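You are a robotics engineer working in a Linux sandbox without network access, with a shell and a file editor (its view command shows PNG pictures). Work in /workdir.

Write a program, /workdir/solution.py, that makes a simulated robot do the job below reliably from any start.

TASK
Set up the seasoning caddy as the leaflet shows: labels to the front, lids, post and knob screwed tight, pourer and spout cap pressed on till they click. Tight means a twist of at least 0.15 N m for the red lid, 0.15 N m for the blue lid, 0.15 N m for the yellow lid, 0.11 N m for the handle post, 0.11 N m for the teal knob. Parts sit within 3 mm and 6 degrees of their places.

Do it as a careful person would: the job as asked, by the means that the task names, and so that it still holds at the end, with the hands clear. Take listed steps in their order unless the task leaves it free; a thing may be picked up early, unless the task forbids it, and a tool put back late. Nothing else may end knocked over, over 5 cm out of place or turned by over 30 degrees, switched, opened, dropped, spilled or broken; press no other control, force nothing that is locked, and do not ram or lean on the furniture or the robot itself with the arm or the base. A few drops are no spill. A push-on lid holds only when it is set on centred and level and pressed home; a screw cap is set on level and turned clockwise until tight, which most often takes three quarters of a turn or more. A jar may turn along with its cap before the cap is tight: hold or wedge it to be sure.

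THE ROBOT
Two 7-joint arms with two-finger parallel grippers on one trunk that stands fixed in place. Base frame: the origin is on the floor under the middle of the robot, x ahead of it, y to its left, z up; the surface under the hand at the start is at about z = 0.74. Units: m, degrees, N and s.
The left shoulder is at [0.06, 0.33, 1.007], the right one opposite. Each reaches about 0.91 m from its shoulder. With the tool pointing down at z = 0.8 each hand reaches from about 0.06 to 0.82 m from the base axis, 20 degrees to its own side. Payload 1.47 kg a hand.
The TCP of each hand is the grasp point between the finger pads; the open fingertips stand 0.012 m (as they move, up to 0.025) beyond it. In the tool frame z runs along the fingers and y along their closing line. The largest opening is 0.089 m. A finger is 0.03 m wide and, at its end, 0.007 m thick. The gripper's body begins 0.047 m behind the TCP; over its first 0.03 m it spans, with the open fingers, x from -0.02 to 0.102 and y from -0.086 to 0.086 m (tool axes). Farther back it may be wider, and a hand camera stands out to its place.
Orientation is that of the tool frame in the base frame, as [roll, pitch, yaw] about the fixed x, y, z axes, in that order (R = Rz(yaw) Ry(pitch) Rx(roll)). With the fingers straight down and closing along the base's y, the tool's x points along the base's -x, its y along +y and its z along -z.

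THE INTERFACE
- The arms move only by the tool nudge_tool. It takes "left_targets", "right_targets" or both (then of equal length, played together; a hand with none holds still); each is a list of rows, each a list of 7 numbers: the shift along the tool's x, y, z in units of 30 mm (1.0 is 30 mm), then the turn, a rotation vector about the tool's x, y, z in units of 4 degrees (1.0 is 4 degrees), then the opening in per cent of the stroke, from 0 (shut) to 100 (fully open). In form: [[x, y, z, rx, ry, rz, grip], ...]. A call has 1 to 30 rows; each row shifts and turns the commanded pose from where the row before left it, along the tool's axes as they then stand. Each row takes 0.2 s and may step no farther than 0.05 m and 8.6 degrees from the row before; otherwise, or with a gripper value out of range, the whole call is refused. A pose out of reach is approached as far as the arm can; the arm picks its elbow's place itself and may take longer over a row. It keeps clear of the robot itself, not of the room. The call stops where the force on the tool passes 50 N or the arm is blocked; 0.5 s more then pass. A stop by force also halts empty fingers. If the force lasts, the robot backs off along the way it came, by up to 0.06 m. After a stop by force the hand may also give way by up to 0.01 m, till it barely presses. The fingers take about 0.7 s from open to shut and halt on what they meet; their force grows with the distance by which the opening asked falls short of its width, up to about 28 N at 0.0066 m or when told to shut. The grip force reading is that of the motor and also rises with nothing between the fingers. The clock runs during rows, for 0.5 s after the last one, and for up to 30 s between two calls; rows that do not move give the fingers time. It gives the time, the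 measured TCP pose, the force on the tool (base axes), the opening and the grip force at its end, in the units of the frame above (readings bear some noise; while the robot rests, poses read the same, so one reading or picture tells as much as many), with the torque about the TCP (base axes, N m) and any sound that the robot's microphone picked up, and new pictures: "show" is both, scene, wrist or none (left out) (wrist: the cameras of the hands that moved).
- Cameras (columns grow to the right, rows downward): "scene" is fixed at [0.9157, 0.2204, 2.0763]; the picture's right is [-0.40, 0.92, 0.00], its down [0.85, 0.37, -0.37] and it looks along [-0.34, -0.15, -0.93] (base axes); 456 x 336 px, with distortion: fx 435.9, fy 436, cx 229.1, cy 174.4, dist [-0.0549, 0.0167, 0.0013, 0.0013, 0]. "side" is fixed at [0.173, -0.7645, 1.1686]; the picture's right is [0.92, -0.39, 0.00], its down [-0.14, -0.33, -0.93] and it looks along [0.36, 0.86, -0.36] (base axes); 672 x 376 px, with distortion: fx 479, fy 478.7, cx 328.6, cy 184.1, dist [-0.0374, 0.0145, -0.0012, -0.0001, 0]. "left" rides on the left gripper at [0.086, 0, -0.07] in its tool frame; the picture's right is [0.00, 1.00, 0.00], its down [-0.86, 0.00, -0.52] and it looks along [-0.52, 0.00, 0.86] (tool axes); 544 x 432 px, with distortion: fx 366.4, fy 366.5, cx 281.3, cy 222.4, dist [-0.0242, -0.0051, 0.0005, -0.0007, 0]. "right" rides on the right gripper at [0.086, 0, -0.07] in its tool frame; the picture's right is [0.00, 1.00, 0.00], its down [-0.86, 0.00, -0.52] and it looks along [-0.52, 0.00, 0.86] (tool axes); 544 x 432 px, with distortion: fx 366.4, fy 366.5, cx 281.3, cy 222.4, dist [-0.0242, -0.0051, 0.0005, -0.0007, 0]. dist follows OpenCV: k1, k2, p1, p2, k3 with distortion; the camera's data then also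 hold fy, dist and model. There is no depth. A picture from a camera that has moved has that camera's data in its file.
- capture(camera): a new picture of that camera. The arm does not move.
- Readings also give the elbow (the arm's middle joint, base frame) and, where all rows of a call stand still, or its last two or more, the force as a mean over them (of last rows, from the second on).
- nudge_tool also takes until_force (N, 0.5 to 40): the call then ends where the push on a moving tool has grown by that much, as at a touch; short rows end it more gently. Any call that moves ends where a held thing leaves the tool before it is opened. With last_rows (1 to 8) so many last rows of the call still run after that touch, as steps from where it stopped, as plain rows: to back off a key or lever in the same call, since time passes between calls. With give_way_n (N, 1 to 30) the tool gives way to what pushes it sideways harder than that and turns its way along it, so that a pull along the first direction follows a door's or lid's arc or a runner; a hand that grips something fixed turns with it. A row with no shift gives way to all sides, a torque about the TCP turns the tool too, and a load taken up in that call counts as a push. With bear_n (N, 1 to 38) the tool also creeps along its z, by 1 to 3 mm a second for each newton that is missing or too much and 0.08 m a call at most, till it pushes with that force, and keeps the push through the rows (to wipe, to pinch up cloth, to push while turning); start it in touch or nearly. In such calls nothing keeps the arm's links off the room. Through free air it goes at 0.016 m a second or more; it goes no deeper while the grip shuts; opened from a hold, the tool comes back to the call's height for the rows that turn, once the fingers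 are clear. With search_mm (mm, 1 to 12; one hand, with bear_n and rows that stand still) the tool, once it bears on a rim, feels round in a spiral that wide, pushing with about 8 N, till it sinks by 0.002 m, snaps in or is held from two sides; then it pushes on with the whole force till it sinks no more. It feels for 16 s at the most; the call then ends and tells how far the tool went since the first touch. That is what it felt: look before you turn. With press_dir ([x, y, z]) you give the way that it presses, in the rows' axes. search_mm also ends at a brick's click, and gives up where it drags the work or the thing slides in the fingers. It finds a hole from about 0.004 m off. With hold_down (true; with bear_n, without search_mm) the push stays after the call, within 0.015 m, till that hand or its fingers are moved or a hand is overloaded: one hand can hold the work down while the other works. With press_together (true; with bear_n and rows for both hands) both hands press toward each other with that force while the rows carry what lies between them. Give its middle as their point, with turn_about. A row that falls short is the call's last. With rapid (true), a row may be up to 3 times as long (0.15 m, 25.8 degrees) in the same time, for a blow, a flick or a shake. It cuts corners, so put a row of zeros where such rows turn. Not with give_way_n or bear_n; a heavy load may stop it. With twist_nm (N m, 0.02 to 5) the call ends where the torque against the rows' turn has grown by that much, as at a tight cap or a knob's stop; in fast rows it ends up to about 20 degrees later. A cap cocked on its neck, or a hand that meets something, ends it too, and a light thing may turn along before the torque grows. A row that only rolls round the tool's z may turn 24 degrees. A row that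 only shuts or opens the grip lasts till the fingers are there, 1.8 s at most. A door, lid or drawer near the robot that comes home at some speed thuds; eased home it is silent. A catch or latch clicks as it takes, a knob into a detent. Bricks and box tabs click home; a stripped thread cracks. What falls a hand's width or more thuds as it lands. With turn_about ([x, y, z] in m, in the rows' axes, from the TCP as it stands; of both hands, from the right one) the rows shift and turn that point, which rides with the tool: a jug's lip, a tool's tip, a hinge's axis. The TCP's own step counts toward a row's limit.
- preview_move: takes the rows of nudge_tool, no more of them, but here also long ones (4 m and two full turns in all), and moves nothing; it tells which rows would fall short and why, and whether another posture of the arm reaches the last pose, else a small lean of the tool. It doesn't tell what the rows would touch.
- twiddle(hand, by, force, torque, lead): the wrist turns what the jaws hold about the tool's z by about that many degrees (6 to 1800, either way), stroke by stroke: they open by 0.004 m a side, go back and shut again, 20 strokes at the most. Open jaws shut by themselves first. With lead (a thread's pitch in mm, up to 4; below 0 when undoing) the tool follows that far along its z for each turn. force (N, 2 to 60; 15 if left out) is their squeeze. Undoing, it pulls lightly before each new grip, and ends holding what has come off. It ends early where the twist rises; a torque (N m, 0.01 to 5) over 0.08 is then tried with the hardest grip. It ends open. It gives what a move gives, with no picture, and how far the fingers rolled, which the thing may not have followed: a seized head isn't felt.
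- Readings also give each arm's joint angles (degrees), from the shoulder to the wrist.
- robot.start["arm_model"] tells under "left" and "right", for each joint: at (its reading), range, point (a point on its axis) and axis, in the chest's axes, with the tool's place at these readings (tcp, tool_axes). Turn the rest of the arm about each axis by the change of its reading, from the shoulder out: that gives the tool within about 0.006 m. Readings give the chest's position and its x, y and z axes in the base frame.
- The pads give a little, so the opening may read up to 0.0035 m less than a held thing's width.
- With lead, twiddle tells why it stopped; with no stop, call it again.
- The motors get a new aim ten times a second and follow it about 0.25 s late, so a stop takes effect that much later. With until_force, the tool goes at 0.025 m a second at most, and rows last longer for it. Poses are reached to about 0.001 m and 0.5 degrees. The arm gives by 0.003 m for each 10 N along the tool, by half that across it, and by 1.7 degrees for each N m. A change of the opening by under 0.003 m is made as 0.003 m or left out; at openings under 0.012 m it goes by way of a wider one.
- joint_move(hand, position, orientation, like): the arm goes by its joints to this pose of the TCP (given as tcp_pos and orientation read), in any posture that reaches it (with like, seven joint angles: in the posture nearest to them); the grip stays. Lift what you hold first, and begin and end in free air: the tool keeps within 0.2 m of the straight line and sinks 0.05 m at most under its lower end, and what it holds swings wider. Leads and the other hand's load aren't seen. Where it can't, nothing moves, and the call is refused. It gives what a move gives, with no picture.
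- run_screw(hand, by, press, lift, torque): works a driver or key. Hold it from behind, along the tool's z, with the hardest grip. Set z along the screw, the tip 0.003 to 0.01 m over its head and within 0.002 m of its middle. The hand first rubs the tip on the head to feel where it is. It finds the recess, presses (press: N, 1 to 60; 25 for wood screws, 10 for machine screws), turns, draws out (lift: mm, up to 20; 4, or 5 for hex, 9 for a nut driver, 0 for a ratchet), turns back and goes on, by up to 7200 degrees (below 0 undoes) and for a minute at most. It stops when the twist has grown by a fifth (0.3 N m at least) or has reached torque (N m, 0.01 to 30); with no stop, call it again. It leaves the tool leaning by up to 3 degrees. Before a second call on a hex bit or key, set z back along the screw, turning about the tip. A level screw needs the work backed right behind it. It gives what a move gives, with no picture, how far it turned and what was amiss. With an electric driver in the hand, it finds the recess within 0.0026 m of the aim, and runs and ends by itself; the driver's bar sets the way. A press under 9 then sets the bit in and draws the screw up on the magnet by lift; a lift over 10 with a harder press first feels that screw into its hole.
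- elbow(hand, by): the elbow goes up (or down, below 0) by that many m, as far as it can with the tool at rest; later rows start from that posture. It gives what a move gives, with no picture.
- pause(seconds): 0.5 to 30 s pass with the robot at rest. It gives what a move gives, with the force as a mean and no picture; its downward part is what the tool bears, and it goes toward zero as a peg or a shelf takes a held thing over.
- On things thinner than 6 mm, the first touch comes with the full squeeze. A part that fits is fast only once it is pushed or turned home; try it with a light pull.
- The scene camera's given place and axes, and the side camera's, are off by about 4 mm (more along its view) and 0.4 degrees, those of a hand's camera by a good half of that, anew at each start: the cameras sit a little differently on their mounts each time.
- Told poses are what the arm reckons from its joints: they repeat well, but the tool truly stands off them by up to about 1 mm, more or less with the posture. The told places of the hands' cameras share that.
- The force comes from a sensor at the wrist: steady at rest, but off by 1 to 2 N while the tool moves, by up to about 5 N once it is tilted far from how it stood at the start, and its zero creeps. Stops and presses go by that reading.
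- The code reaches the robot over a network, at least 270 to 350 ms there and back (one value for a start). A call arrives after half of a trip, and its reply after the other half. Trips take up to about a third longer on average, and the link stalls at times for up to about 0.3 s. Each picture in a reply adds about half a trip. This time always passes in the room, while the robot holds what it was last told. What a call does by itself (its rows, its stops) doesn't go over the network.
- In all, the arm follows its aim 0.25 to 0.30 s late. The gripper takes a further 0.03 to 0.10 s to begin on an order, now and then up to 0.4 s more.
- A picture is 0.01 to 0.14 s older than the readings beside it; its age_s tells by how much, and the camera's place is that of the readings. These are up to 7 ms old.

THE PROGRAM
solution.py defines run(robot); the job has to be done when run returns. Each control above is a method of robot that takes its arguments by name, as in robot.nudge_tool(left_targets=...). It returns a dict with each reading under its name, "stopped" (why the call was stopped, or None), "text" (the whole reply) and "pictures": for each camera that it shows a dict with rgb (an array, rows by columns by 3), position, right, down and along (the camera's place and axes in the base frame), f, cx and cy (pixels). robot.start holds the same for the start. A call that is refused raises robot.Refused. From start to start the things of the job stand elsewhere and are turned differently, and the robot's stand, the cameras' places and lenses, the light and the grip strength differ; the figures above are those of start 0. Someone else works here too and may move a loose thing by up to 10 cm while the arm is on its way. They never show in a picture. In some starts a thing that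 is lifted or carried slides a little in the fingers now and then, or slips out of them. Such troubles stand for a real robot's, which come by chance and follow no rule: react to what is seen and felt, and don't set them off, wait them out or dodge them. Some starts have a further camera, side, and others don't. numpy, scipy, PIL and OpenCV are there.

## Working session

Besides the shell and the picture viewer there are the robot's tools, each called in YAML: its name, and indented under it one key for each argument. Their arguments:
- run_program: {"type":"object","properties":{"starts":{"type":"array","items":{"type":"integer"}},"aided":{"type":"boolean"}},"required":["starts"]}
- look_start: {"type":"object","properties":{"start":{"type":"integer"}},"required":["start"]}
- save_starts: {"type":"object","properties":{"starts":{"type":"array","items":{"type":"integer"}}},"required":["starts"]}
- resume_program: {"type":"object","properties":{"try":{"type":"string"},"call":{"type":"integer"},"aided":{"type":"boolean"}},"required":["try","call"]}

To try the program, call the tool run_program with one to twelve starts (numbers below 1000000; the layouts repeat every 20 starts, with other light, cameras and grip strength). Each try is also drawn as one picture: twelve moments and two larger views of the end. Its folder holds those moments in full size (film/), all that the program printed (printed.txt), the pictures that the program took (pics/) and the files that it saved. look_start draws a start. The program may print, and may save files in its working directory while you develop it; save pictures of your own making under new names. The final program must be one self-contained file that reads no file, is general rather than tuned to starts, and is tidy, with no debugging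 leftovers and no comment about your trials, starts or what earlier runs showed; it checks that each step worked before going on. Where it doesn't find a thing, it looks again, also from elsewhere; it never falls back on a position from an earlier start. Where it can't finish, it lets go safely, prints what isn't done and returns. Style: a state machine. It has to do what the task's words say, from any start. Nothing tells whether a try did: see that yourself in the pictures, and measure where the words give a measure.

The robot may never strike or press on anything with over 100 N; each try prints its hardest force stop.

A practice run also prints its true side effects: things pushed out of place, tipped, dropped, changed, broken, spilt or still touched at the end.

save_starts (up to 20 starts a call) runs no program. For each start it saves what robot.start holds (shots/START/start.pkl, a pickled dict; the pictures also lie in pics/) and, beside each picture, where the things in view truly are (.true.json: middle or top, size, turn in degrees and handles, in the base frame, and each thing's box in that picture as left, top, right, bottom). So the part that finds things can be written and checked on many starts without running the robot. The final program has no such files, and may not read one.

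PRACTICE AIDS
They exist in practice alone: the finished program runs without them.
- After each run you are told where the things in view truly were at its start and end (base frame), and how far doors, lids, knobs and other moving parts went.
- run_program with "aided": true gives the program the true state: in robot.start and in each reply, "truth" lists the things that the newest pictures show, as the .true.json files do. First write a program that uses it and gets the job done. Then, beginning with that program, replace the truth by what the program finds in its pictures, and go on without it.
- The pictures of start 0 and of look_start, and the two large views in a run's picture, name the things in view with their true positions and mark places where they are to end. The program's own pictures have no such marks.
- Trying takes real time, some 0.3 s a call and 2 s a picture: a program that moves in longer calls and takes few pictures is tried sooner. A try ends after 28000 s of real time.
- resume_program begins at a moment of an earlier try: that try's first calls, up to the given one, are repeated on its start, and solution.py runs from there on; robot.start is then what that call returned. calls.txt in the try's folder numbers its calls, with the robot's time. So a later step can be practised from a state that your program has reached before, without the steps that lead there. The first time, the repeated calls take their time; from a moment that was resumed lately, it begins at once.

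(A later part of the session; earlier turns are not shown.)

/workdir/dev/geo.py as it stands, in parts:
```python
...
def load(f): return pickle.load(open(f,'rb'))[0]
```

View /tmp/a.png

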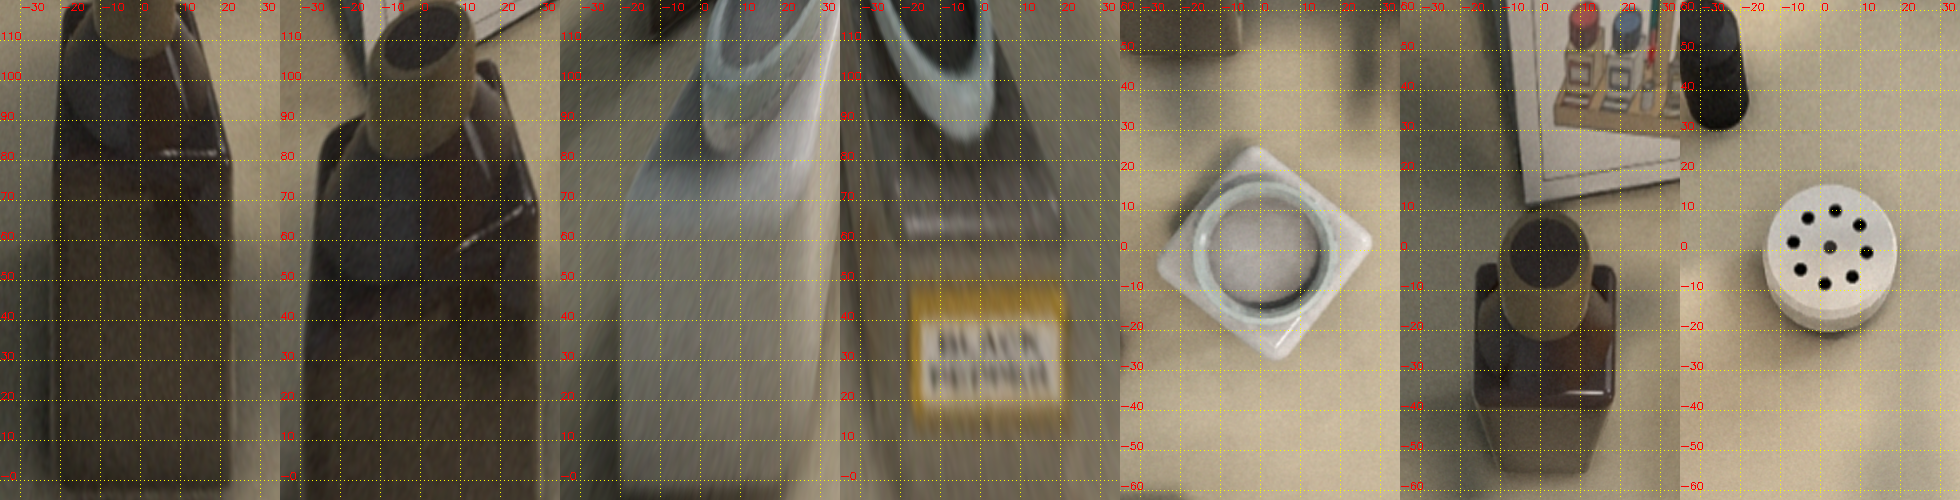

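```bash
cd /workdir; ls; ls dev runs shots/0 shots/0/pics; cat dev/p1_kin.py
```

```text
dev
pics
runs
shots
solution.py
start0
tab.py
dev:
base0.py
ex.py
geo.py
kin0.py
mont.py
p1_kin.py
sph.py
truth.py

runs:
002_start0
003_start0
004_start5
005_start5
006_start5
007_start5
008_start5
009_start5
010_start5
011_start5
012_start5
013_start5
014_start5
015_start5

shots/0:
pics
start.pkl

shots/0/pics:
000_left.json
000_left.png
000_left.true.json
000_right.json
000_right.png
000_right.true.json
000_scene.json
000_scene.png
000_scene.true.json
000_side.json
000_side.png
000_side.true.json
"""Sets up the seasoning caddy as its leaflet shows."""
import math

import cv2
import numpy as np
from scipy.spatial.transform import Rotation

UP = np.array([0.0, 0.0, 1.0])
HANDS = ("left", "right")


def unit(v):
    v = np.asarray(v, float)
    return v / np.maximum(np.linalg.norm(v, axis=-1, keepdims=True), 1e-12)


def dot(a, b):
    return np.sum(a * b, axis=-1)


def wrap(degrees, period=360.0):
    return (degrees + period / 2) % period - period / 2


def heading(degrees):
    a = np.radians(degrees)
    return np.stack([np.cos(a), np.sin(a), 0 * a], -1)


def turn(axis, degrees):
    """Rotation matrices about unit axes."""
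    vec = np.asarray(axis, float) * np.radians(np.asarray(degrees, float))[..., None]
    return Rotation.from_rotvec(vec.reshape(-1, 3)).as_matrix().reshape(vec.shape[:-1] + (3, 3))


def rotvec(R):
    return Rotation.from_matrix(R).as_rotvec()


def angle_about(axis, a, b):
    return np.degrees(np.arctan2(dot(np.cross(a, b), axis), dot(a, b)))


def pointing_down(yaw, pitch=0.0, roll=0.0):
    """Tool axes with the camera toward `yaw`; pitch leans the hand back from the camera, roll sideways."""
    return turn(UP, yaw) @ turn([0, 1, 0], -np.asarray(pitch)) @ turn([1, 0, 0], 180.0 + np.asarray(roll))


class Arm:
    """Kinematics of one arm, from the model that the robot tells."""

    SQUARE = np.array([0.0, 0.0, 0.0, 90.0, 0.0, 90.0, 0.0])
    # Link, place from the shoulder in the square posture, radius.
    BALLS = np.array([
        (2, 0, -.07, 0, .055), (2, 0, -.07, .11, .055), (2, 0, 0, .13, .055), (3, 0, 0, .21, .05),
        (3, .0525, 0, .293, .052), (4, .0525, .07, .293, .048), (4, .13, .07, .37, .048),
        (4, .13, 0, .37, .048), (4, .21, 0, .37, .046), (5, .27, .03, .37, .035), (5, .33, .07, .37, .03),
        (5, .395, .065, .37, .043), (6, .395, 0, .37, .045), (6, .471, 0, .39, .043), (6, .471, 0, .33, .04)])

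    def __init__(self, start, hand):
        model = start["arm_model"][hand]
        chest, origin = np.array(start["chest axes"]).T, np.array(start["chest position"])
        self.limits = np.array(model["range"], float)
        self.at = np.array(model["at"], float)
        self.points = np.array(model["point"]) @ chest.T + origin
        self.axes = unit(np.array(model["axis"]) @ chest.T)
        self.tcp = chest @ model["tcp"] + origin
        self.tool = Rotation.from_matrix(chest @ np.array(model["tool_axes"]).T).as_matrix()
        self.tcp, self.tool, self.points, self.axes = (a[0] for a in self.forward(self.SQUARE[None]))
        self.at = self.SQUARE
        self.shoulder = self.points[0]

    def links(self, q):
        """How each link has moved from the reference posture: rotations and shifts."""
        steps = turn(self.axes, q - self.at)
        R, t = np.broadcast_to(np.eye(3), (len(q), 3, 3)), np.zeros((len(q), 3))
        Rs, ts = [], []
        for i in range(7):
            t = t + np.einsum("nij,nj->ni", R, self.points[i] - steps[:, i] @ self.points[i])
            R = R @ steps[:, i]
            Rs.append(R)
            ts.append(t)
        return np.stack(Rs, 1), np.stack(ts, 1)

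    def forward(self, q):
        R, t = self.links(q)
        return (R[:, 6] @ self.tcp + t[:, 6], R[:, 6] @ self.tool,
                np.einsum("nkij,kj->nki", R, self.points) + t, np.einsum("nkij,kj->nki", R, self.axes))

    def balls(self, q):
        R, t = self.links(q)
        link = self.BALLS[:, 0].astype(int) - 1
        return np.einsum("nkij,kj->nki", R[:, link], self.shoulder + self.BALLS[:, 1:4]) + t[:, link]

    def postures(self, p, R):
        """The elbow-up joint angles that give a tool pose, and how far each leans from upright."""
        upper, fore = self.points[3] - self.shoulder, self.points[4] - self.points[3]
        flange = self.tcp - self.points[4]
        l1, l2 = np.linalg.norm(upper), np.linalg.norm(fore)
        a = R[:, 2]
        spin = np.radians(np.arange(0.0, 360.0, 3.0))[:, None]
        e = np.tile(np.cos(spin) * R[:, 0] + np.sin(spin) * R[:, 1], (2, 1))
        branch = np.repeat([1.0, -1.0], len(spin))
        d = p + flange[2] * a - flange[0] * e - self.shoulder
        far = np.linalg.norm(d, axis=1)
        d = unit(d)
        at_wrist = np.arccos(np.clip((l2 ** 2 + far ** 2 - l1 ** 2) / (2 * l2 * far), -1, 1))
        at_shoulder = np.arccos(np.clip((l1 ** 2 + far ** 2 - l2 ** 2) / (2 * l1 * far), -1, 1))
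        ratio = np.cos(at_wrist + math.atan2(fore[2], fore[0])) / np.hypot(dot(e, d), d @ a)
        theta = (np.arctan2(d @ a, dot(e, d)) + branch * np.arccos(np.clip(ratio, -1, 1)))[:, None]
        forearm = np.cos(theta) * e + np.sin(theta) * a
        side = unit(np.cross(d, forearm))
        above = np.cross(d, side)
        rise = (at_shoulder + math.atan2(upper[0], upper[2]))[:, None]
        arm = np.cos(rise) * d + np.sin(rise) * above
        wrist = np.cross(e, a)
        lean = angle_about(d, unit(UP - d * d[:, 2:]), above)
        keep = (np.abs(ratio) < 1) & (far < l1 + l2 - 0.004) & (np.abs(lean) < 75)
        signs = np.sign(dot(self.axes, np.array([UP, [0, 1, 0], UP, [0, 1, 0], [1, 0, 0], [0, 1, 0], UP])))
        out = []
        for way in (1.0, -1.0):
            hinge = way * unit(np.cross(UP, arm))
            q = np.stack([angle_about(UP, np.array([0, 1.0, 0]), hinge), angle_about(hinge, UP, arm),
                          angle_about(arm, hinge, side), angle_about(side, arm, forearm) - 90,
                          angle_about(forearm, side, wrist), angle_about(wrist, forearm, e),
                          angle_about(-a, e * np.sign(self.tool[0, 0]), R[:, 0])], 1)
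            out.append(wrap(self.SQUARE + q * signs))
        q, lean, keep = np.vstack(out), np.tile(lean, 2), np.tile(keep, 2)
        keep &= self.room(q).min(axis=1) > 2
        return q[keep], lean[keep]

    def room(self, q):
        """Degrees left to each joint's nearer limit."""
        return np.minimum(q - self.limits[:, 0], self.limits[:, 1] - q)

    def follow(self, q, poses):
        """The joint angles on the way through tool poses, the joints moving as little as they can."""
        q, way = np.array(q, float), []
        for p, R in poses:
            for _ in range(6):
                at, axes_now, points, axes = (v[0] for v in self.forward(q[None]))
                miss = np.r_[p - at, 0.3 * rotvec(R @ axes_now.T)]
                if np.linalg.norm(miss) < 3e-4:
                    break
                J = np.vstack([np.cross(axes, at - points).T, 0.3 * axes.T])
                q = q + np.degrees(J.T @ np.linalg.solve(J @ J.T + 2e-5 * np.eye(6), miss))
            if np.linalg.norm(miss) > 1e-3:
                return None
            way.append(q)
        return np.array(way)
```

```bash
cd /workdir; cat dev/ex.py; cat dev/geo.py; cat dev/truth.py; cat dev/mont.py; cat tab.py
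```

```text
import pickle
np.set_printoptions(precision=4,suppress=True,linewidth=160)
class X:
    def __init__(s,robot):
        s.r=robot;s.st=robot.start
        s.A={h:Arm(pickle.load(open('/workdir/shots/0/start.pkl','rb')) if 'arm_model' not in robot.start else robot.start,h) for h in HANDS}
        s.g={h:100.*min(1,s.st[h+'_opening']/.0889) for h in HANDS};s.T={}
        s.upd(robot.start)
    def upd(s,r):
        seen={}
        for t in r.get('truth') or []: seen.setdefault(t['name'],[]).append(t)
        s.T.update(seen)
    def t(s,n,near=None):
        L=[v for k,v in s.T.items() if n in k][0]
        t=L[0] if near is None else min(L,key=lambda t:np.linalg.norm(np.array(t['centre'][:2])-near[:2]))
        return np.array(t['centre']),t['yaw'],t
    def see(s,*names,cam='scene',near=None,save=None):
        r=s.r.capture(camera=cam);s.upd(r)
        if save: cv2.imwrite(save+'.png',r['pictures'][cam]['rgb'][:,:,::-1]);pickle.dump((r['pictures'][cam],r.get('truth')),open(save+'.pkl','wb'))
        for n in names:
            t=s.t(n,near)[2];print('   T',n,t['centre'],t['yaw'],t['tilt'],t['foot_top_z'],{k:v for k,v in t.items() if k not in('name','centre','yaw','tilt','foot_top_z','size','box')} or '')
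    def pose(s,h): return np.array(s.st[h+'_tcp_pos']),Rotation.from_euler('xyz',s.st[h+'_orientation'],degrees=True).as_matrix()
    def rep(s,h,tag):
        st=s.st;p,R=s.pose(h)
        extra=[l for l in st['text'].split('\n') if not l.startswith(('left_','right_','time','chest','left joints','right joints'))]
        print(tag,'t',st['time'],p,'yaw %.1f'%math.degrees(math.atan2(R[1,0],R[0,0])),'F',st[h+'_ft_force'],'M',st[h+'_moment'],'w',st[h+'_opening'],st[h+'_grasp_force'],extra or '')
    def go(s,h,p,R):
        q,l=s.A[h].postures(np.array(p,float),R);q0=np.array(s.st[h+'_joint angles'])
        q=q[np.argmin(abs(l)+0.1*abs(q-q0)[:,[0,2]].sum(1))]
        s.st=s.r.joint_move(hand=h,position=[float(v) for v in p],orientation=Rotation.from_matrix(R).as_euler('xyz',degrees=True).tolist(),like=q.tolist())
        if s.st['stopped']: s.rep(h,'go')
    def lin(s,h,p,R=None,step=.02,ang=8,tag=None,**k):
        p0,R0=s.pose(h);R=R0 if R is None else R;rv=rotvec(R0.T@R);p=np.array(p,float)
        n=min(30,max(1,math.ceil(np.linalg.norm(p-p0)/step),math.ceil(np.degrees(np.linalg.norm(rv))/ang)));rows=[]
        for i in range(n):
            rows.append([*((R0@Rotation.from_rotvec(rv*i/n).as_matrix()).T@(p-p0)/n/.03).tolist(),*(np.degrees(rv)/n/4).tolist(),s.g[h]])
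        s.st=s.r.nudge_tool(**{h+'_targets':rows},**k)
        if tag or s.st['stopped']: s.rep(h,tag or 'lin')
    def dz(s,h,d,**k): s.lin(h,s.pose(h)[0]+d*UP,**k)
    def still(s,h,n=2,tag='still',**k):
        s.st=s.r.nudge_tool(**{h+'_targets':[[0,0,0,0,0,0,s.g[h]]]*n},**k);s.rep(h,tag)
    def spin(s,h,deg,n,dz=0,tag='spin',**k):
        s.st=s.r.nudge_tool(**{h+'_targets':[[0,0,dz/n/.03,0,0,deg/n/4,s.g[h]]]*n},**k);s.rep(h,tag)
    def grip(s,h,w,tag=None):
        s.g[h]=min(100.,w/.0889*100);s.st=s.r.nudge_tool(**{h+'_targets':[[0,0,0,0,0,0,s.g[h]]]})
        if tag: s.rep(h,tag)
    def tw(s,h,**k):
        s.st=s.r.twiddle(hand=h,**k);s.rep(h,'twiddle');s.g[h]=s.st[h+'_opening']/.0889*100
    def cad(s,x,y,z):
        c,a,_=s.t('caddy');return np.array([c[0],c[1],z])+x*heading(a)+y*heading(a+90)
    def pick(s,h,c,yaw,z,w,hi=.95):
        s.grip(h,w);s.go(h,[c[0],c[1],hi],pointing_down(yaw));s.lin(h,[c[0],c[1],z],pointing_down(yaw));s.grip(h,0,'gripped');s.lin(h,[c[0],c[1],hi],tag='lifted')
import numpy as np, cv2, pickle
def proj(pic,P):
    P=np.asarray(P,float); d=P-pic['position']
    x=d@pic['right'];y=d@pic['down'];z=d@pic['along']
    x=x/z;y=y/z;k1,k2,p1,p2,k3=pic['dist'];r=x*x+y*y;s=1+k1*r+k2*r*r+k3*r**3
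    return np.stack([pic['f']*(x*s+2*p1*x*y+p2*(r+2*x*x))+pic['cx'],pic['fy']*(y*s+p1*(r+2*y*y)+2*p2*x*y)+pic['cy']],-1)
def ray(pic,uv):
    K=np.array([[pic['f'],0,pic['cx']],[0,pic['fy'],pic['cy']],[0,0,1]])
    n=cv2.undistortPoints(np.array(uv,float).reshape(-1,1,2),K,np.array(pic['dist'])).reshape(-1,2)
    return n[:,:1]*pic['right']+n[:,1:]*pic['down']+pic['along']
def onz(pic,uv,z):
    d=ray(pic,uv); return pic['position']+d*((z-pic['position'][2])/d[:,2:])
def plane(pic,o,u,v,U,V,res):
    a=np.arange(U[0],U[1],res);b=np.arange(V[1],V[0],-res)
    A,B=np.meshgrid(a,b); P=np.array(o)+A[...,None]*np.array(u)+B[...,None]*np.array(v)
    uv=proj(pic,P).astype(np.float32)
    return cv2.remap(pic['rgb'],uv[...,0],uv[...,1],cv2.INTER_CUBIC)[:,:,::-1].copy()
def grid(im,U,V,res,step=0.01):
    for a in np.arange(np.ceil(U[0]/step)*step,U[1],step):
        x=int(round((a-U[0])/res)); im[::4,min(x,im.shape[1]-1)]=(0,255,255); cv2.putText(im,f'{a*1000:.0f}',(x+1,10),0,0.35,(0,0,255),1)
    for a in np.arange(np.ceil(V[0]/step)*step,V[1],step):
        y=int(round((V[1]-a)/res)); im[min(y,im.shape[0]-1),::4]=(0,255,255); cv2.putText(im,f'{a*1000:.0f}',(0,y-1),0,0.35,(0,0,255),1)
    return im
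def load(f): return pickle.load(open(f,'rb'))[0]
import json,glob
def truth(i):
    d={}
    for f in glob.glob(f'/workdir/shots/{i}/pics/*.true.json'):
        for t in json.load(open(f))['things']: d[(t['name'],tuple(t['centre']))]=t
    return list(d.values())
import sys,cv2,numpy as np
out=sys.argv[1]; cols=int(sys.argv[2]); sc=float(sys.argv[3]); fs=sys.argv[4:]
rot=False
if fs[0]=='-r': rot=True; fs=fs[1:]
ims=[]
for f in fs:
    im=cv2.imread(f)
    if rot: im=im[::-1,::-1].copy()
    im=cv2.resize(im,None,fx=sc,fy=sc,interpolation=cv2.INTER_CUBIC if sc>1 else cv2.INTER_AREA)
    cv2.putText(im,f.split('/')[-1][:-4],(3,14),0,0.5,(0,255,255),1)
    ims.append(im)
H=max(i.shape[0] for i in ims);W=max(i.shape[1] for i in ims)
ims=[cv2.copyMakeBorder(i,0,H-i.shape[0],0,W-i.shape[1],0) for i in ims]
while len(ims)%cols: ims.append(ims[0]*0)
cv2.imwrite(out,np.vstack([np.hstack(ims[r:r+cols]) for r in range(0,len(ims),cols)]))
import json,glob,pickle
for i in range(20):
    s=pickle.load(open(f'shots/{i}/start.pkl','rb'))
    print('==',i,list(s['pictures']),s['left_tcp_pos'],s['left_orientation'],s['right_tcp_pos'],s['right_orientation'],s['chest position'],s['pictures']['scene']['position'])
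    d={}
    for f in glob.glob(f'shots/{i}/pics/*.true.json'):
        for t in json.load(open(f))['things']:
            d[(t['name'],tuple(t['centre']))]=t
    print('  '+'; '.join(f"{k[0].split()[0] if k[0].split()[0] not in('teal',) else k[0].split()[-1]} {t['centre'][0]:.2f},{t['centre'][1]:.2f}"+(f" y{t['yaw']:.0f}" if any(w in k[0] for w in('shaker','cruet','caddy','spoon')) else '')+(f" T{t['tilt']}" if t['tilt'] else '') for k,t in sorted(d.items())))
```

View /workdir/start0/pics/000_scene.png

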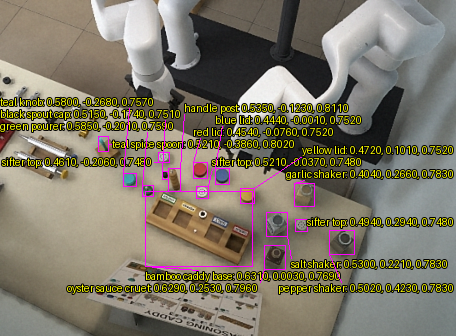

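View /workdir/start0/pics/000_left.png

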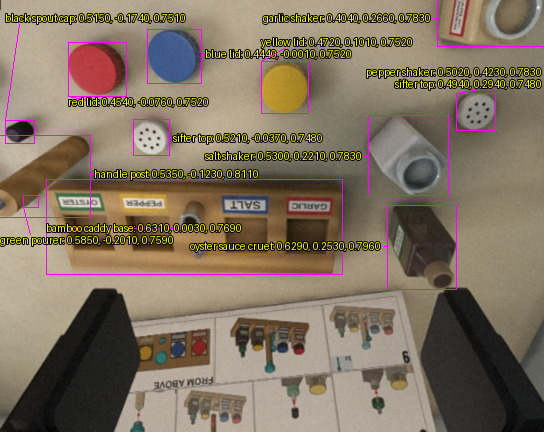

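```bash
cd /workdir; python3 tab.py; python3 -c "
import json;print(json.dumps(json.load(open('shots/2/pics/000_scene.true.json')))[:2500])"
```

```text
== 0 ['scene', 'right', 'left', 'side'] [0.4831, 0.0978, 1.0542] [-180.0, -0.1, -179.9] [0.4165, -0.2018, 1.0429] [-180.0, 0.1, 180.0] [-0.0001, 0.0, 1.0069] [0.9157 0.2204 2.0763]
  bamboo 0.63,0.00 y-91; black 0.52,-0.17; blue 0.44,-0.00; garlic 0.40,0.27 y2; green 0.58,-0.20; handle 0.54,-0.12; oyster 0.63,0.25 y-1; pepper 0.50,0.42 y-24; red 0.45,-0.08; salt 0.53,0.22 y51; sifter 0.46,-0.21; sifter 0.49,0.29; sifter 0.52,-0.04; knob 0.58,-0.27; spoon 0.52,-0.39 y-115; yellow 0.47,0.10
== 1 ['scene', 'right', 'left', 'side'] [0.4552, 0.0841, 1.0093] [180.0, 0.0, -180.0] [0.4108, -0.2132, 1.0583] [-180.0, 0.1, 180.0] [-0.0001, 0.0001, 1.0071] [ 0.2542 -0.0352  1.767 ]
  bamboo 0.50,0.05 y93; black 0.40,-0.10; blue 0.33,0.01; garlic 0.31,0.16 y80; green 0.41,-0.15; handle 0.60,-0.22; oyster 0.33,0.36 y159; pepper 0.39,0.15 y-106; red 0.46,-0.21; salt 0.41,0.35 y-154; sifter 0.30,-0.24; sifter 0.61,0.13; sifter 0.65,0.26; knob 0.36,-0.23; spoon 0.32,-0.32 y-71; yellow 0.34,0.08
== 2 ['scene', 'right', 'left', 'side'] [0.4159, 0.2034, 1.0362] [-180.0, 0.0, -180.0] [0.4242, -0.1842, 1.0675] [-180.0, 0.0, -180.0] [0.0, 0.0002, 1.0071] [0.1253 0.0975 2.0797]
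  bamboo 0.66,-0.04 y-91; black 0.55,-0.07 T90; blue 0.49,0.01; garlic 0.62,0.20 y-138; green 0.52,-0.15; handle 0.63,-0.28; oyster 0.73,0.33 y48; pepper 0.45,0.39 y156; red 0.41,-0.04; salt 0.52,0.30 y-62; sifter 0.35,-0.04; sifter 0.54,0.12; sifter 0.55,-0.01; knob 0.45,-0.23; spoon 0.48,-0.31 y-95; yellow 0.47,0.12
== 3 ['scene', 'right', 'left', 'side'] [0.4133, 0.2077, 1.0639] [180.0, 0.1, 179.9] [0.4461, -0.1215, 1.0387] [180.0, 0.0, -180.0] [-0.0001, -0.0001, 1.007] [-0.0325  0.007   1.4913]
  bamboo 0.53,0.06 y-83; black 0.45,-0.20; blue 0.30,0.10; garlic 0.32,0.42 y-124; green 0.41,-0.03; handle 0.54,-0.14; oyster 0.53,0.39 y-81; pepper 0.37,0.33 y119; red 0.30,-0.01; salt 0.41,0.13 y-93; sifter 0.35,-0.16; sifter 0.46,0.27; sifter 0.59,0.27; knob 0.54,-0.26; spoon 0.30,-0.30 y-83; yellow 0.30,0.19
== 4 ['scene', 'right', 'left', 'side'] [0.4957, 0.2962, 1.0123] [-180.0, 0.1, -179.9] [0.4297, -0.1723, 1.0486] [-180.0, 0.1, -180.0] [0.0, -0.0, 1.0072] [0.1938 0.0745 1.7472]
  bamboo 0.61,0.13 y91; black 0.35,-0.12; blue 0.43,0.06; garlic 0.44,0.35 y-12; green 0.50,-0.08; handle 0.65,-0.15; oyster 0.39,0.22 y-33; pepper 0.56,0.37 y17; red 0.44,-0.09; salt 0.65,0.41 y82; sifter 0.48,-0.01; sifter 0.50,0.09; sifter 0.54,-0.15; knob 0.41,-0.18; spoon 0.50,-0.27 y-115; yellow 0.39,0.14
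== 5 ['scene', 'right', 'left', 'side'] [0.3926, 0.2449, 1.0955] [-180.0, 0.0, 180.0] [0.4491, -0.112, 1.0275] [-180.0, 0.0, 180.0] [0.0, -0.0001, 1.007] [0.4981 0.239  2.1404]
  bamboo 0.59,0.13 y-90; black 0.43,-0.03; blue 0.40,0.10; garlic 0.45,0.47 y11; green 0.52,-0.09; handle 0.69,-0.01; oyster 0.40,0.32 y77; pepper 0.69,0.08 y161; red 0.43,0.03; salt 0.59,0.43 y20; sifter 0.49,0.28; sifter 0.67,0.44; sifter 0.68,-0.07; knob 0.41,-0.11; spoon 0.49,-0.26 y-82; yellow 0.44,0.21
== 6 ['scene', 'right', 'left', 'side'] [0.4298, 0.1716, 1.0119] [180.0, 0.0, -180.0] [0.4363, -0.156, 1.0641] [180.0, 0.1, 179.9] [0.0001, -0.0001, 1.007] [0.7819 0.1958 1.7367]
  bamboo 0.64,0.05 y-87; black 0.41,-0.15; blue 0.43,0.02; garlic 0.48,0.13 y5; green 0.50,-0.20; handle 0.68,-0.25; oyster 0.70,0.38 y26; pepper 0.46,0.23 y3; red 0.45,-0.06; salt 0.52,0.29 y-177; sifter 0.37,0.21; sifter 0.53,-0.07; sifter 0.70,0.28; knob 0.58,-0.22; spoon 0.56,-0.35 y-76; yellow 0.40,0.12
== 7 ['scene', 'right', 'left', 'side'] [0.4402, 0.1418, 1.0647] [179.8, -0.1, -180.0] [0.4079, -0.219, 1.0556] [180.0, 0.0, -180.0] [-0.0, 0.0, 1.007] [ 0.1202 -0.0334  1.8318]
  bamboo 0.59,-0.01 y-100; black 0.44,-0.05; blue 0.40,0.04; garlic 0.35,0.39 y156; green 0.43,-0.15; handle 0.57,-0.24; oyster 0.51,0.25 y89; pepper 0.40,0.24 y-179; red 0.37,-0.06; salt 0.44,0.44 y-166; sifter 0.34,-0.20; sifter 0.36,-0.38; sifter 0.47,0.07; knob 0.46,-0.26; spoon 0.36,-0.30 y-77; yellow 0.37,0.15
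== 8 ['scene', 'right', 'left', 'side'] [0.4774, 0.2028, 0.9892] [180.0, 0.1, -180.0] [0.4319, -0.1667, 1.0051] [-180.0, 0.0, -180.0] [-0.0001, -0.0001, 1.0072] [ 0.1711 -0.16    1.7674]
  bamboo 0.48,0.09 y-98; black 0.38,-0.21; blue 0.27,0.02; garlic 0.33,0.46 y-110; green 0.35,-0.13; handle 0.54,-0.22; oyster 0.50,0.32 y18; pepper 0.38,0.38 y163; red 0.34,0.11; salt 0.52,0.47 y122; sifter 0.33,-0.02; sifter 0.46,-0.19; sifter 0.52,-0.28; knob 0.30,-0.20; spoon 0.32,-0.31 y-120; yellow 0.35,0.19
== 9 ['scene', 'right', 'left', 'side'] [0.3967, 0.2387, 1.0524] [-179.8, 0.0, -179.9] [0.4468, -0.1206, 0.991] [180.0, 0.0, 180.0] [-0.0001, 0.0, 1.0072] [0.0568 0.0625 1.783 ]
  bamboo 0.48,0.08 y-78; black 0.29,-0.11 T90; blue 0.26,0.04; garlic 0.26,0.34 y-12; green 0.36,-0.05; handle 0.51,-0.19; oyster 0.36,0.33 y164; pepper 0.28,0.26 y-141; red 0.27,-0.03; salt 0.53,0.48 y68; sifter 0.24,0.44; sifter 0.26,-0.20; sifter 0.34,0.06; knob 0.35,-0.17; spoon 0.34,-0.28 y-75; yellow 0.33,0.18
== 10 ['scene', 'right', 'left', 'side'] [0.4399, 0.1429, 1.056] [-180.0, 0.0, 180.0] [0.4056, -0.2228, 1.0305] [180.0, 0.0, -180.0] [-0.0, -0.0, 1.007] [ 0.1061 -0.2118  1.7508]
  bamboo 0.47,0.09 y81; black 0.28,-0.13; blue 0.29,0.06; garlic 0.58,0.38 y-30; green 0.34,-0.07; handle 0.54,-0.16; oyster 0.29,0.39 y-174; pepper 0.33,0.22 y-82; red 0.27,-0.08; salt 0.25,0.23 y56; sifter 0.45,-0.16; sifter 0.47,0.33; sifter 0.63,-0.18; knob 0.44,-0.25; spoon 0.29,-0.30 y-111; yellow 0.25,0.16
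== 11 ['scene', 'right', 'left', 'side'] [0.4266, 0.1794, 1.0171] [180.0, 0.0, 180.0] [0.4223, -0.1906, 1.0308] [179.9, 0.2, 179.9] [0.0001, -0.0001, 1.0071] [ 0.1086 -0.1212  1.7653]
  bamboo 0.50,0.02 y-104; black 0.26,-0.09 T90; blue 0.31,0.07; garlic 0.47,0.40 y-143; green 0.34,-0.11; handle 0.56,-0.20; oyster 0.33,0.44 y-83; pepper 0.29,0.32 y42; red 0.29,-0.01; salt 0.40,0.24 y-14; sifter 0.23,0.11; sifter 0.26,0.42; sifter 0.47,0.27; knob 0.47,-0.22; spoon 0.36,-0.34 y-74; yellow 0.31,0.15
== 12 ['scene', 'right', 'left', 'side'] [0.3706, 0.2779, 1.0926] [179.9, 0.0, -179.9] [0.3819, -0.0861, 1.068] [180.0, 0.0, -179.9] [-0.0001, -0.0, 1.0069] [0.6699 0.1949 1.78  ]
  bamboo 0.52,0.03 y-82; black 0.34,-0.12 T90; blue 0.30,0.03; garlic 0.44,0.51 y-111; green 0.39,-0.08; handle 0.58,-0.22; oyster 0.50,0.43 y101; pepper 0.57,0.32 y-160; red 0.40,-0.01; salt 0.39,0.38 y20; sifter 0.28,-0.22; sifter 0.33,0.49; sifter 0.47,0.30; knob 0.38,-0.18; spoon 0.41,-0.28 y-85; yellow 0.38,0.12
== 13 ['scene', 'right', 'left', 'side'] [0.3883, 0.2521, 1.0952] [-179.9, 0.0, -179.9] [0.4809, -0.1102, 1.0199] [179.9, 0.0, 179.9] [-0.0001, -0.0, 1.0069] [ 0.0544 -0.0102  1.7818]
  bamboo 0.47,0.09 y-84; black 0.26,-0.16; blue 0.27,0.06; garlic 0.25,0.30 y108; green 0.33,-0.08; handle 0.53,-0.23; oyster 0.31,0.39 y-33; pepper 0.35,0.47 y15; red 0.25,-0.03; salt 0.52,0.46 y-12; sifter 0.32,0.27; sifter 0.34,0.01; sifter 0.35,-0.14; knob 0.44,-0.18; spoon 0.36,-0.30 y-123; yellow 0.31,0.17
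== 14 ['scene', 'right', 'left', 'side'] [0.404, 0.2251, 1.0543] [-179.9, 0.1, -180.0] [0.3653, -0.1416, 1.0864] [179.9, 0.0, 180.0] [0.0, 0.0, 1.0071] [0.0609 0.2572 2.1309]
  bamboo 0.49,0.02 y-103; black 0.24,-0.08 T90; blue 0.25,0.04; garlic 0.28,0.49 y47; green 0.35,-0.09; handle 0.52,-0.23; oyster 0.27,0.30 y-155; pepper 0.36,0.29 y-104; red 0.34,0.06; salt 0.45,0.36 y-20; sifter 0.32,-0.02; sifter 0.33,0.13; sifter 0.43,0.23; knob 0.33,-0.16; spoon 0.37,-0.31 y-73; yellow 0.26,0.21
== 15 ['scene', 'right', 'left', 'side'] [0.4301, 0.1713, 1.0001] [-180.0, 0.0, -180.0] [0.5246, -0.2117, 0.9878] [-180.0, 0.0, -179.9] [0.0001, 0.0002, 1.0069] [0.1202 0.2564 2.123 ]
  bamboo 0.54,0.05 y-94; black 0.33,-0.03; blue 0.41,0.10; garlic 0.56,0.31 y-168; green 0.40,-0.11; handle 0.51,-0.24; oyster 0.59,0.42 y21; pepper 0.48,0.33 y91; red 0.33,-0.09; salt 0.41,0.26 y160; sifter 0.33,0.14; sifter 0.42,0.43; sifter 0.51,-0.18; knob 0.31,-0.23; spoon 0.47,-0.34 y-72; yellow 0.32,0.03
== 16 ['scene', 'right', 'left', 'side'] [0.4141, 0.2065, 1.079] [-179.9, -0.1, -180.0] [0.5332, -0.2534, 0.99] [-179.8, 0.0, -179.9] [-0.0, 0.0, 1.007] [ 0.1249 -0.0762  1.7782]
  bamboo 0.49,-0.03 y80; black 0.40,-0.26; blue 0.33,0.13; garlic 0.56,0.36 y30; green 0.34,-0.11; handle 0.47,-0.25; oyster 0.53,0.24 y175; pepper 0.43,0.37 y-142; red 0.34,-0.02; salt 0.25,0.23 y108; sifter 0.37,0.06; sifter 0.40,0.29; sifter 0.41,0.20; knob 0.31,-0.22; spoon 0.39,-0.35 y-129; yellow 0.27,0.06
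== 17 ['scene', 'right', 'left', 'side'] [0.4488, 0.11, 1.0129] [180.0, -0.1, -179.9] [0.4207, -0.1924, 1.0616] [-180.0, 0.1, -180.0] [0.0, 0.0, 1.0069] [0.7293 0.225  1.8134]
  bamboo 0.65,0.01 y-80; black 0.46,-0.10 T90; blue 0.43,-0.01; garlic 0.45,0.19 y-31; green 0.52,-0.13; handle 0.56,-0.20; oyster 0.58,0.26 y30; pepper 0.43,0.36 y-134; red 0.51,-0.02; salt 0.41,0.45 y-28; sifter 0.41,-0.19; sifter 0.50,0.10; sifter 0.63,-0.35; knob 0.48,-0.27; spoon 0.44,-0.36 y-128; yellow 0.44,0.10
== 18 ['scene', 'right', 'left', 'side'] [0.5506, 0.3338, 1.0301] [-180.0, 0.1, 180.0] [0.3859, -0.0688, 1.0626] [-180.0, 0.0, -180.0] [0.0001, 0.0, 1.0068] [0.2968 0.1935 1.8169]
  bamboo 0.59,0.17 y-71; black 0.39,-0.10 T90; blue 0.38,0.14; garlic 0.43,0.31 y74; green 0.45,-0.05; handle 0.61,-0.06; oyster 0.68,0.44 y52; pepper 0.48,0.42 y177; red 0.34,0.03; salt 0.44,0.49 y-3; sifter 0.44,0.08; sifter 0.46,-0.23; sifter 0.54,-0.17; knob 0.53,-0.05; spoon 0.36,-0.25 y-98; yellow 0.39,0.21
== 19 ['scene', 'right', 'left', 'side'] [0.435, 0.244, 1.0371] [-179.9, 0.1, 179.9] [0.4419, -0.1374, 1.0606] [180.0, 0.0, -179.9] [-0.0002, -0.0, 1.0069] [-0.1071 -0.115   2.1271]
  bamboo 0.49,0.09 y89; black 0.33,0.04; blue 0.30,0.12; garlic 0.29,0.27 y85; green 0.37,-0.07; handle 0.43,-0.18; oyster 0.41,0.31 y-58; pepper 0.53,0.34 y-84; red 0.28,0.05; salt 0.23,0.34 y-58; sifter 0.33,0.36; sifter 0.36,0.21; sifter 0.38,-0.01; knob 0.27,-0.11; spoon 0.39,-0.29 y-67; yellow 0.28,0.20
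{"time_s": 0.0, "things": [{"name": "bamboo caddy base", "centre": [0.656, -0.044, 0.769], "size": [0.32, 0.11, 0.058], "yaw": -91.0, "tilt": 0, "foot_top_z": [0.74, 0.798], "box": [206, 108, 307, 150]}, {"name": "garlic shaker", "centre": [0.616, 0.2, 0.783], "size": [0.046, 0.046, 0.086], "yaw": -138.0, "tilt": 0, "foot_top_z": [0.74, 0.826], "box": [176, 134, 192, 158]}, {"name": "sifter top", "centre": [0.554, -0.01, 0.748], "size": [0.035, 0.035, 0.017], "yaw": 88.0, "tilt": 0, "foot_top_z": [0.74, 0.757], "box": [244, 155, 255, 166]}, {"name": "salt shaker", "centre": [0.518, 0.298, 0.783], "size": [0.046, 0.046, 0.086], "yaw": -62.0, "tilt": 0, "foot_top_z": [0.74, 0.826]}, {"name": "sifter top", "centre": [0.352, -0.038, 0.748], "size": [0.035, 0.035, 0.017], "yaw": -75.0, "tilt": 0, "foot_top_z": [0.74, 0.757], "box": [261, 215, 273, 227]}, {"name": "pepper shaker", "centre": [0.445, 0.385, 0.783], "size": [0.046, 0.046, 0.086], "yaw": 156.0, "tilt": 0, "foot_top_z": [0.74, 0.826], "box": [116, 202, 136, 216]}, {"name": "sifter top", "centre": [0.542, 0.121, 0.748], "size": [0.035, 0.035, 0.017], "yaw": 5.0, "tilt": 0, "foot_top_z": [0.74, 0.757], "box": [204, 162, 215, 174]}, {"name": "oyster sauce cruet", "centre": [0.735, 0.331, 0.796], "size": [0.046, 0.046, 0.112], "yaw": 48.0, "tilt": 0, "foot_top_z": [0.74, 0.852], "box": [127, 103, 150, 129]}, {"name": "teal spice spoon", "centre": [0.481, -0.313, 0.802], "size": [0.028, 0.012, 0.114], "yaw": -95.0, "tilt": 0, "foot_top_z": [0.745, 0.858]}, {"name": "red lid", "centre": [0.412, -0.04, 0.752], "size": [0.044, 0.044, 0.023], "yaw": -90.0, "tilt": 0, "foot_top_z": [0.74, 0.763], "box": [258, 194, 272, 209]}, {"name": "blue lid", "centre": [0.486, 0.005, 0.752], "size": [0.044, 0.044, 0.023], "yaw": -118.0,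 "tilt": 0, "foot_top_z": [0.74, 0.763], "box": [240, 173, 255, 188]}, {"name": "yellow lid", "centre": [0.466, 0.125, 0.752], "size": [0.044, 0.044, 0.023], "yaw": -65.0, "tilt": 0, "foot_top_z": [0.74, 0.763], "box": [203, 183, 218, 199]}, {"name": "green pourer", "centre": [0.517, -0.151, 0.759], "size": [0.032, 0.032, 0.038], "yaw": 160.0, "tilt": 0, "foot_top_z": [0.74, 0.778], "box": [289, 161, 300, 172]}, {"name": "black spout cap", "centre": [0.548, -0.069, 0.749], "size": [0.018, 0.018, 0.022], "yaw": 10.0, "tilt": 90, "foot_top_z": [0.74, 0.758], "box": [264, 156, 271, 164]}, {"name": "handle post", "centre": [0.626, -0.277, 0.811], "size": [0.025, 0.025, 0.142], "yaw": -75.0, "til
```

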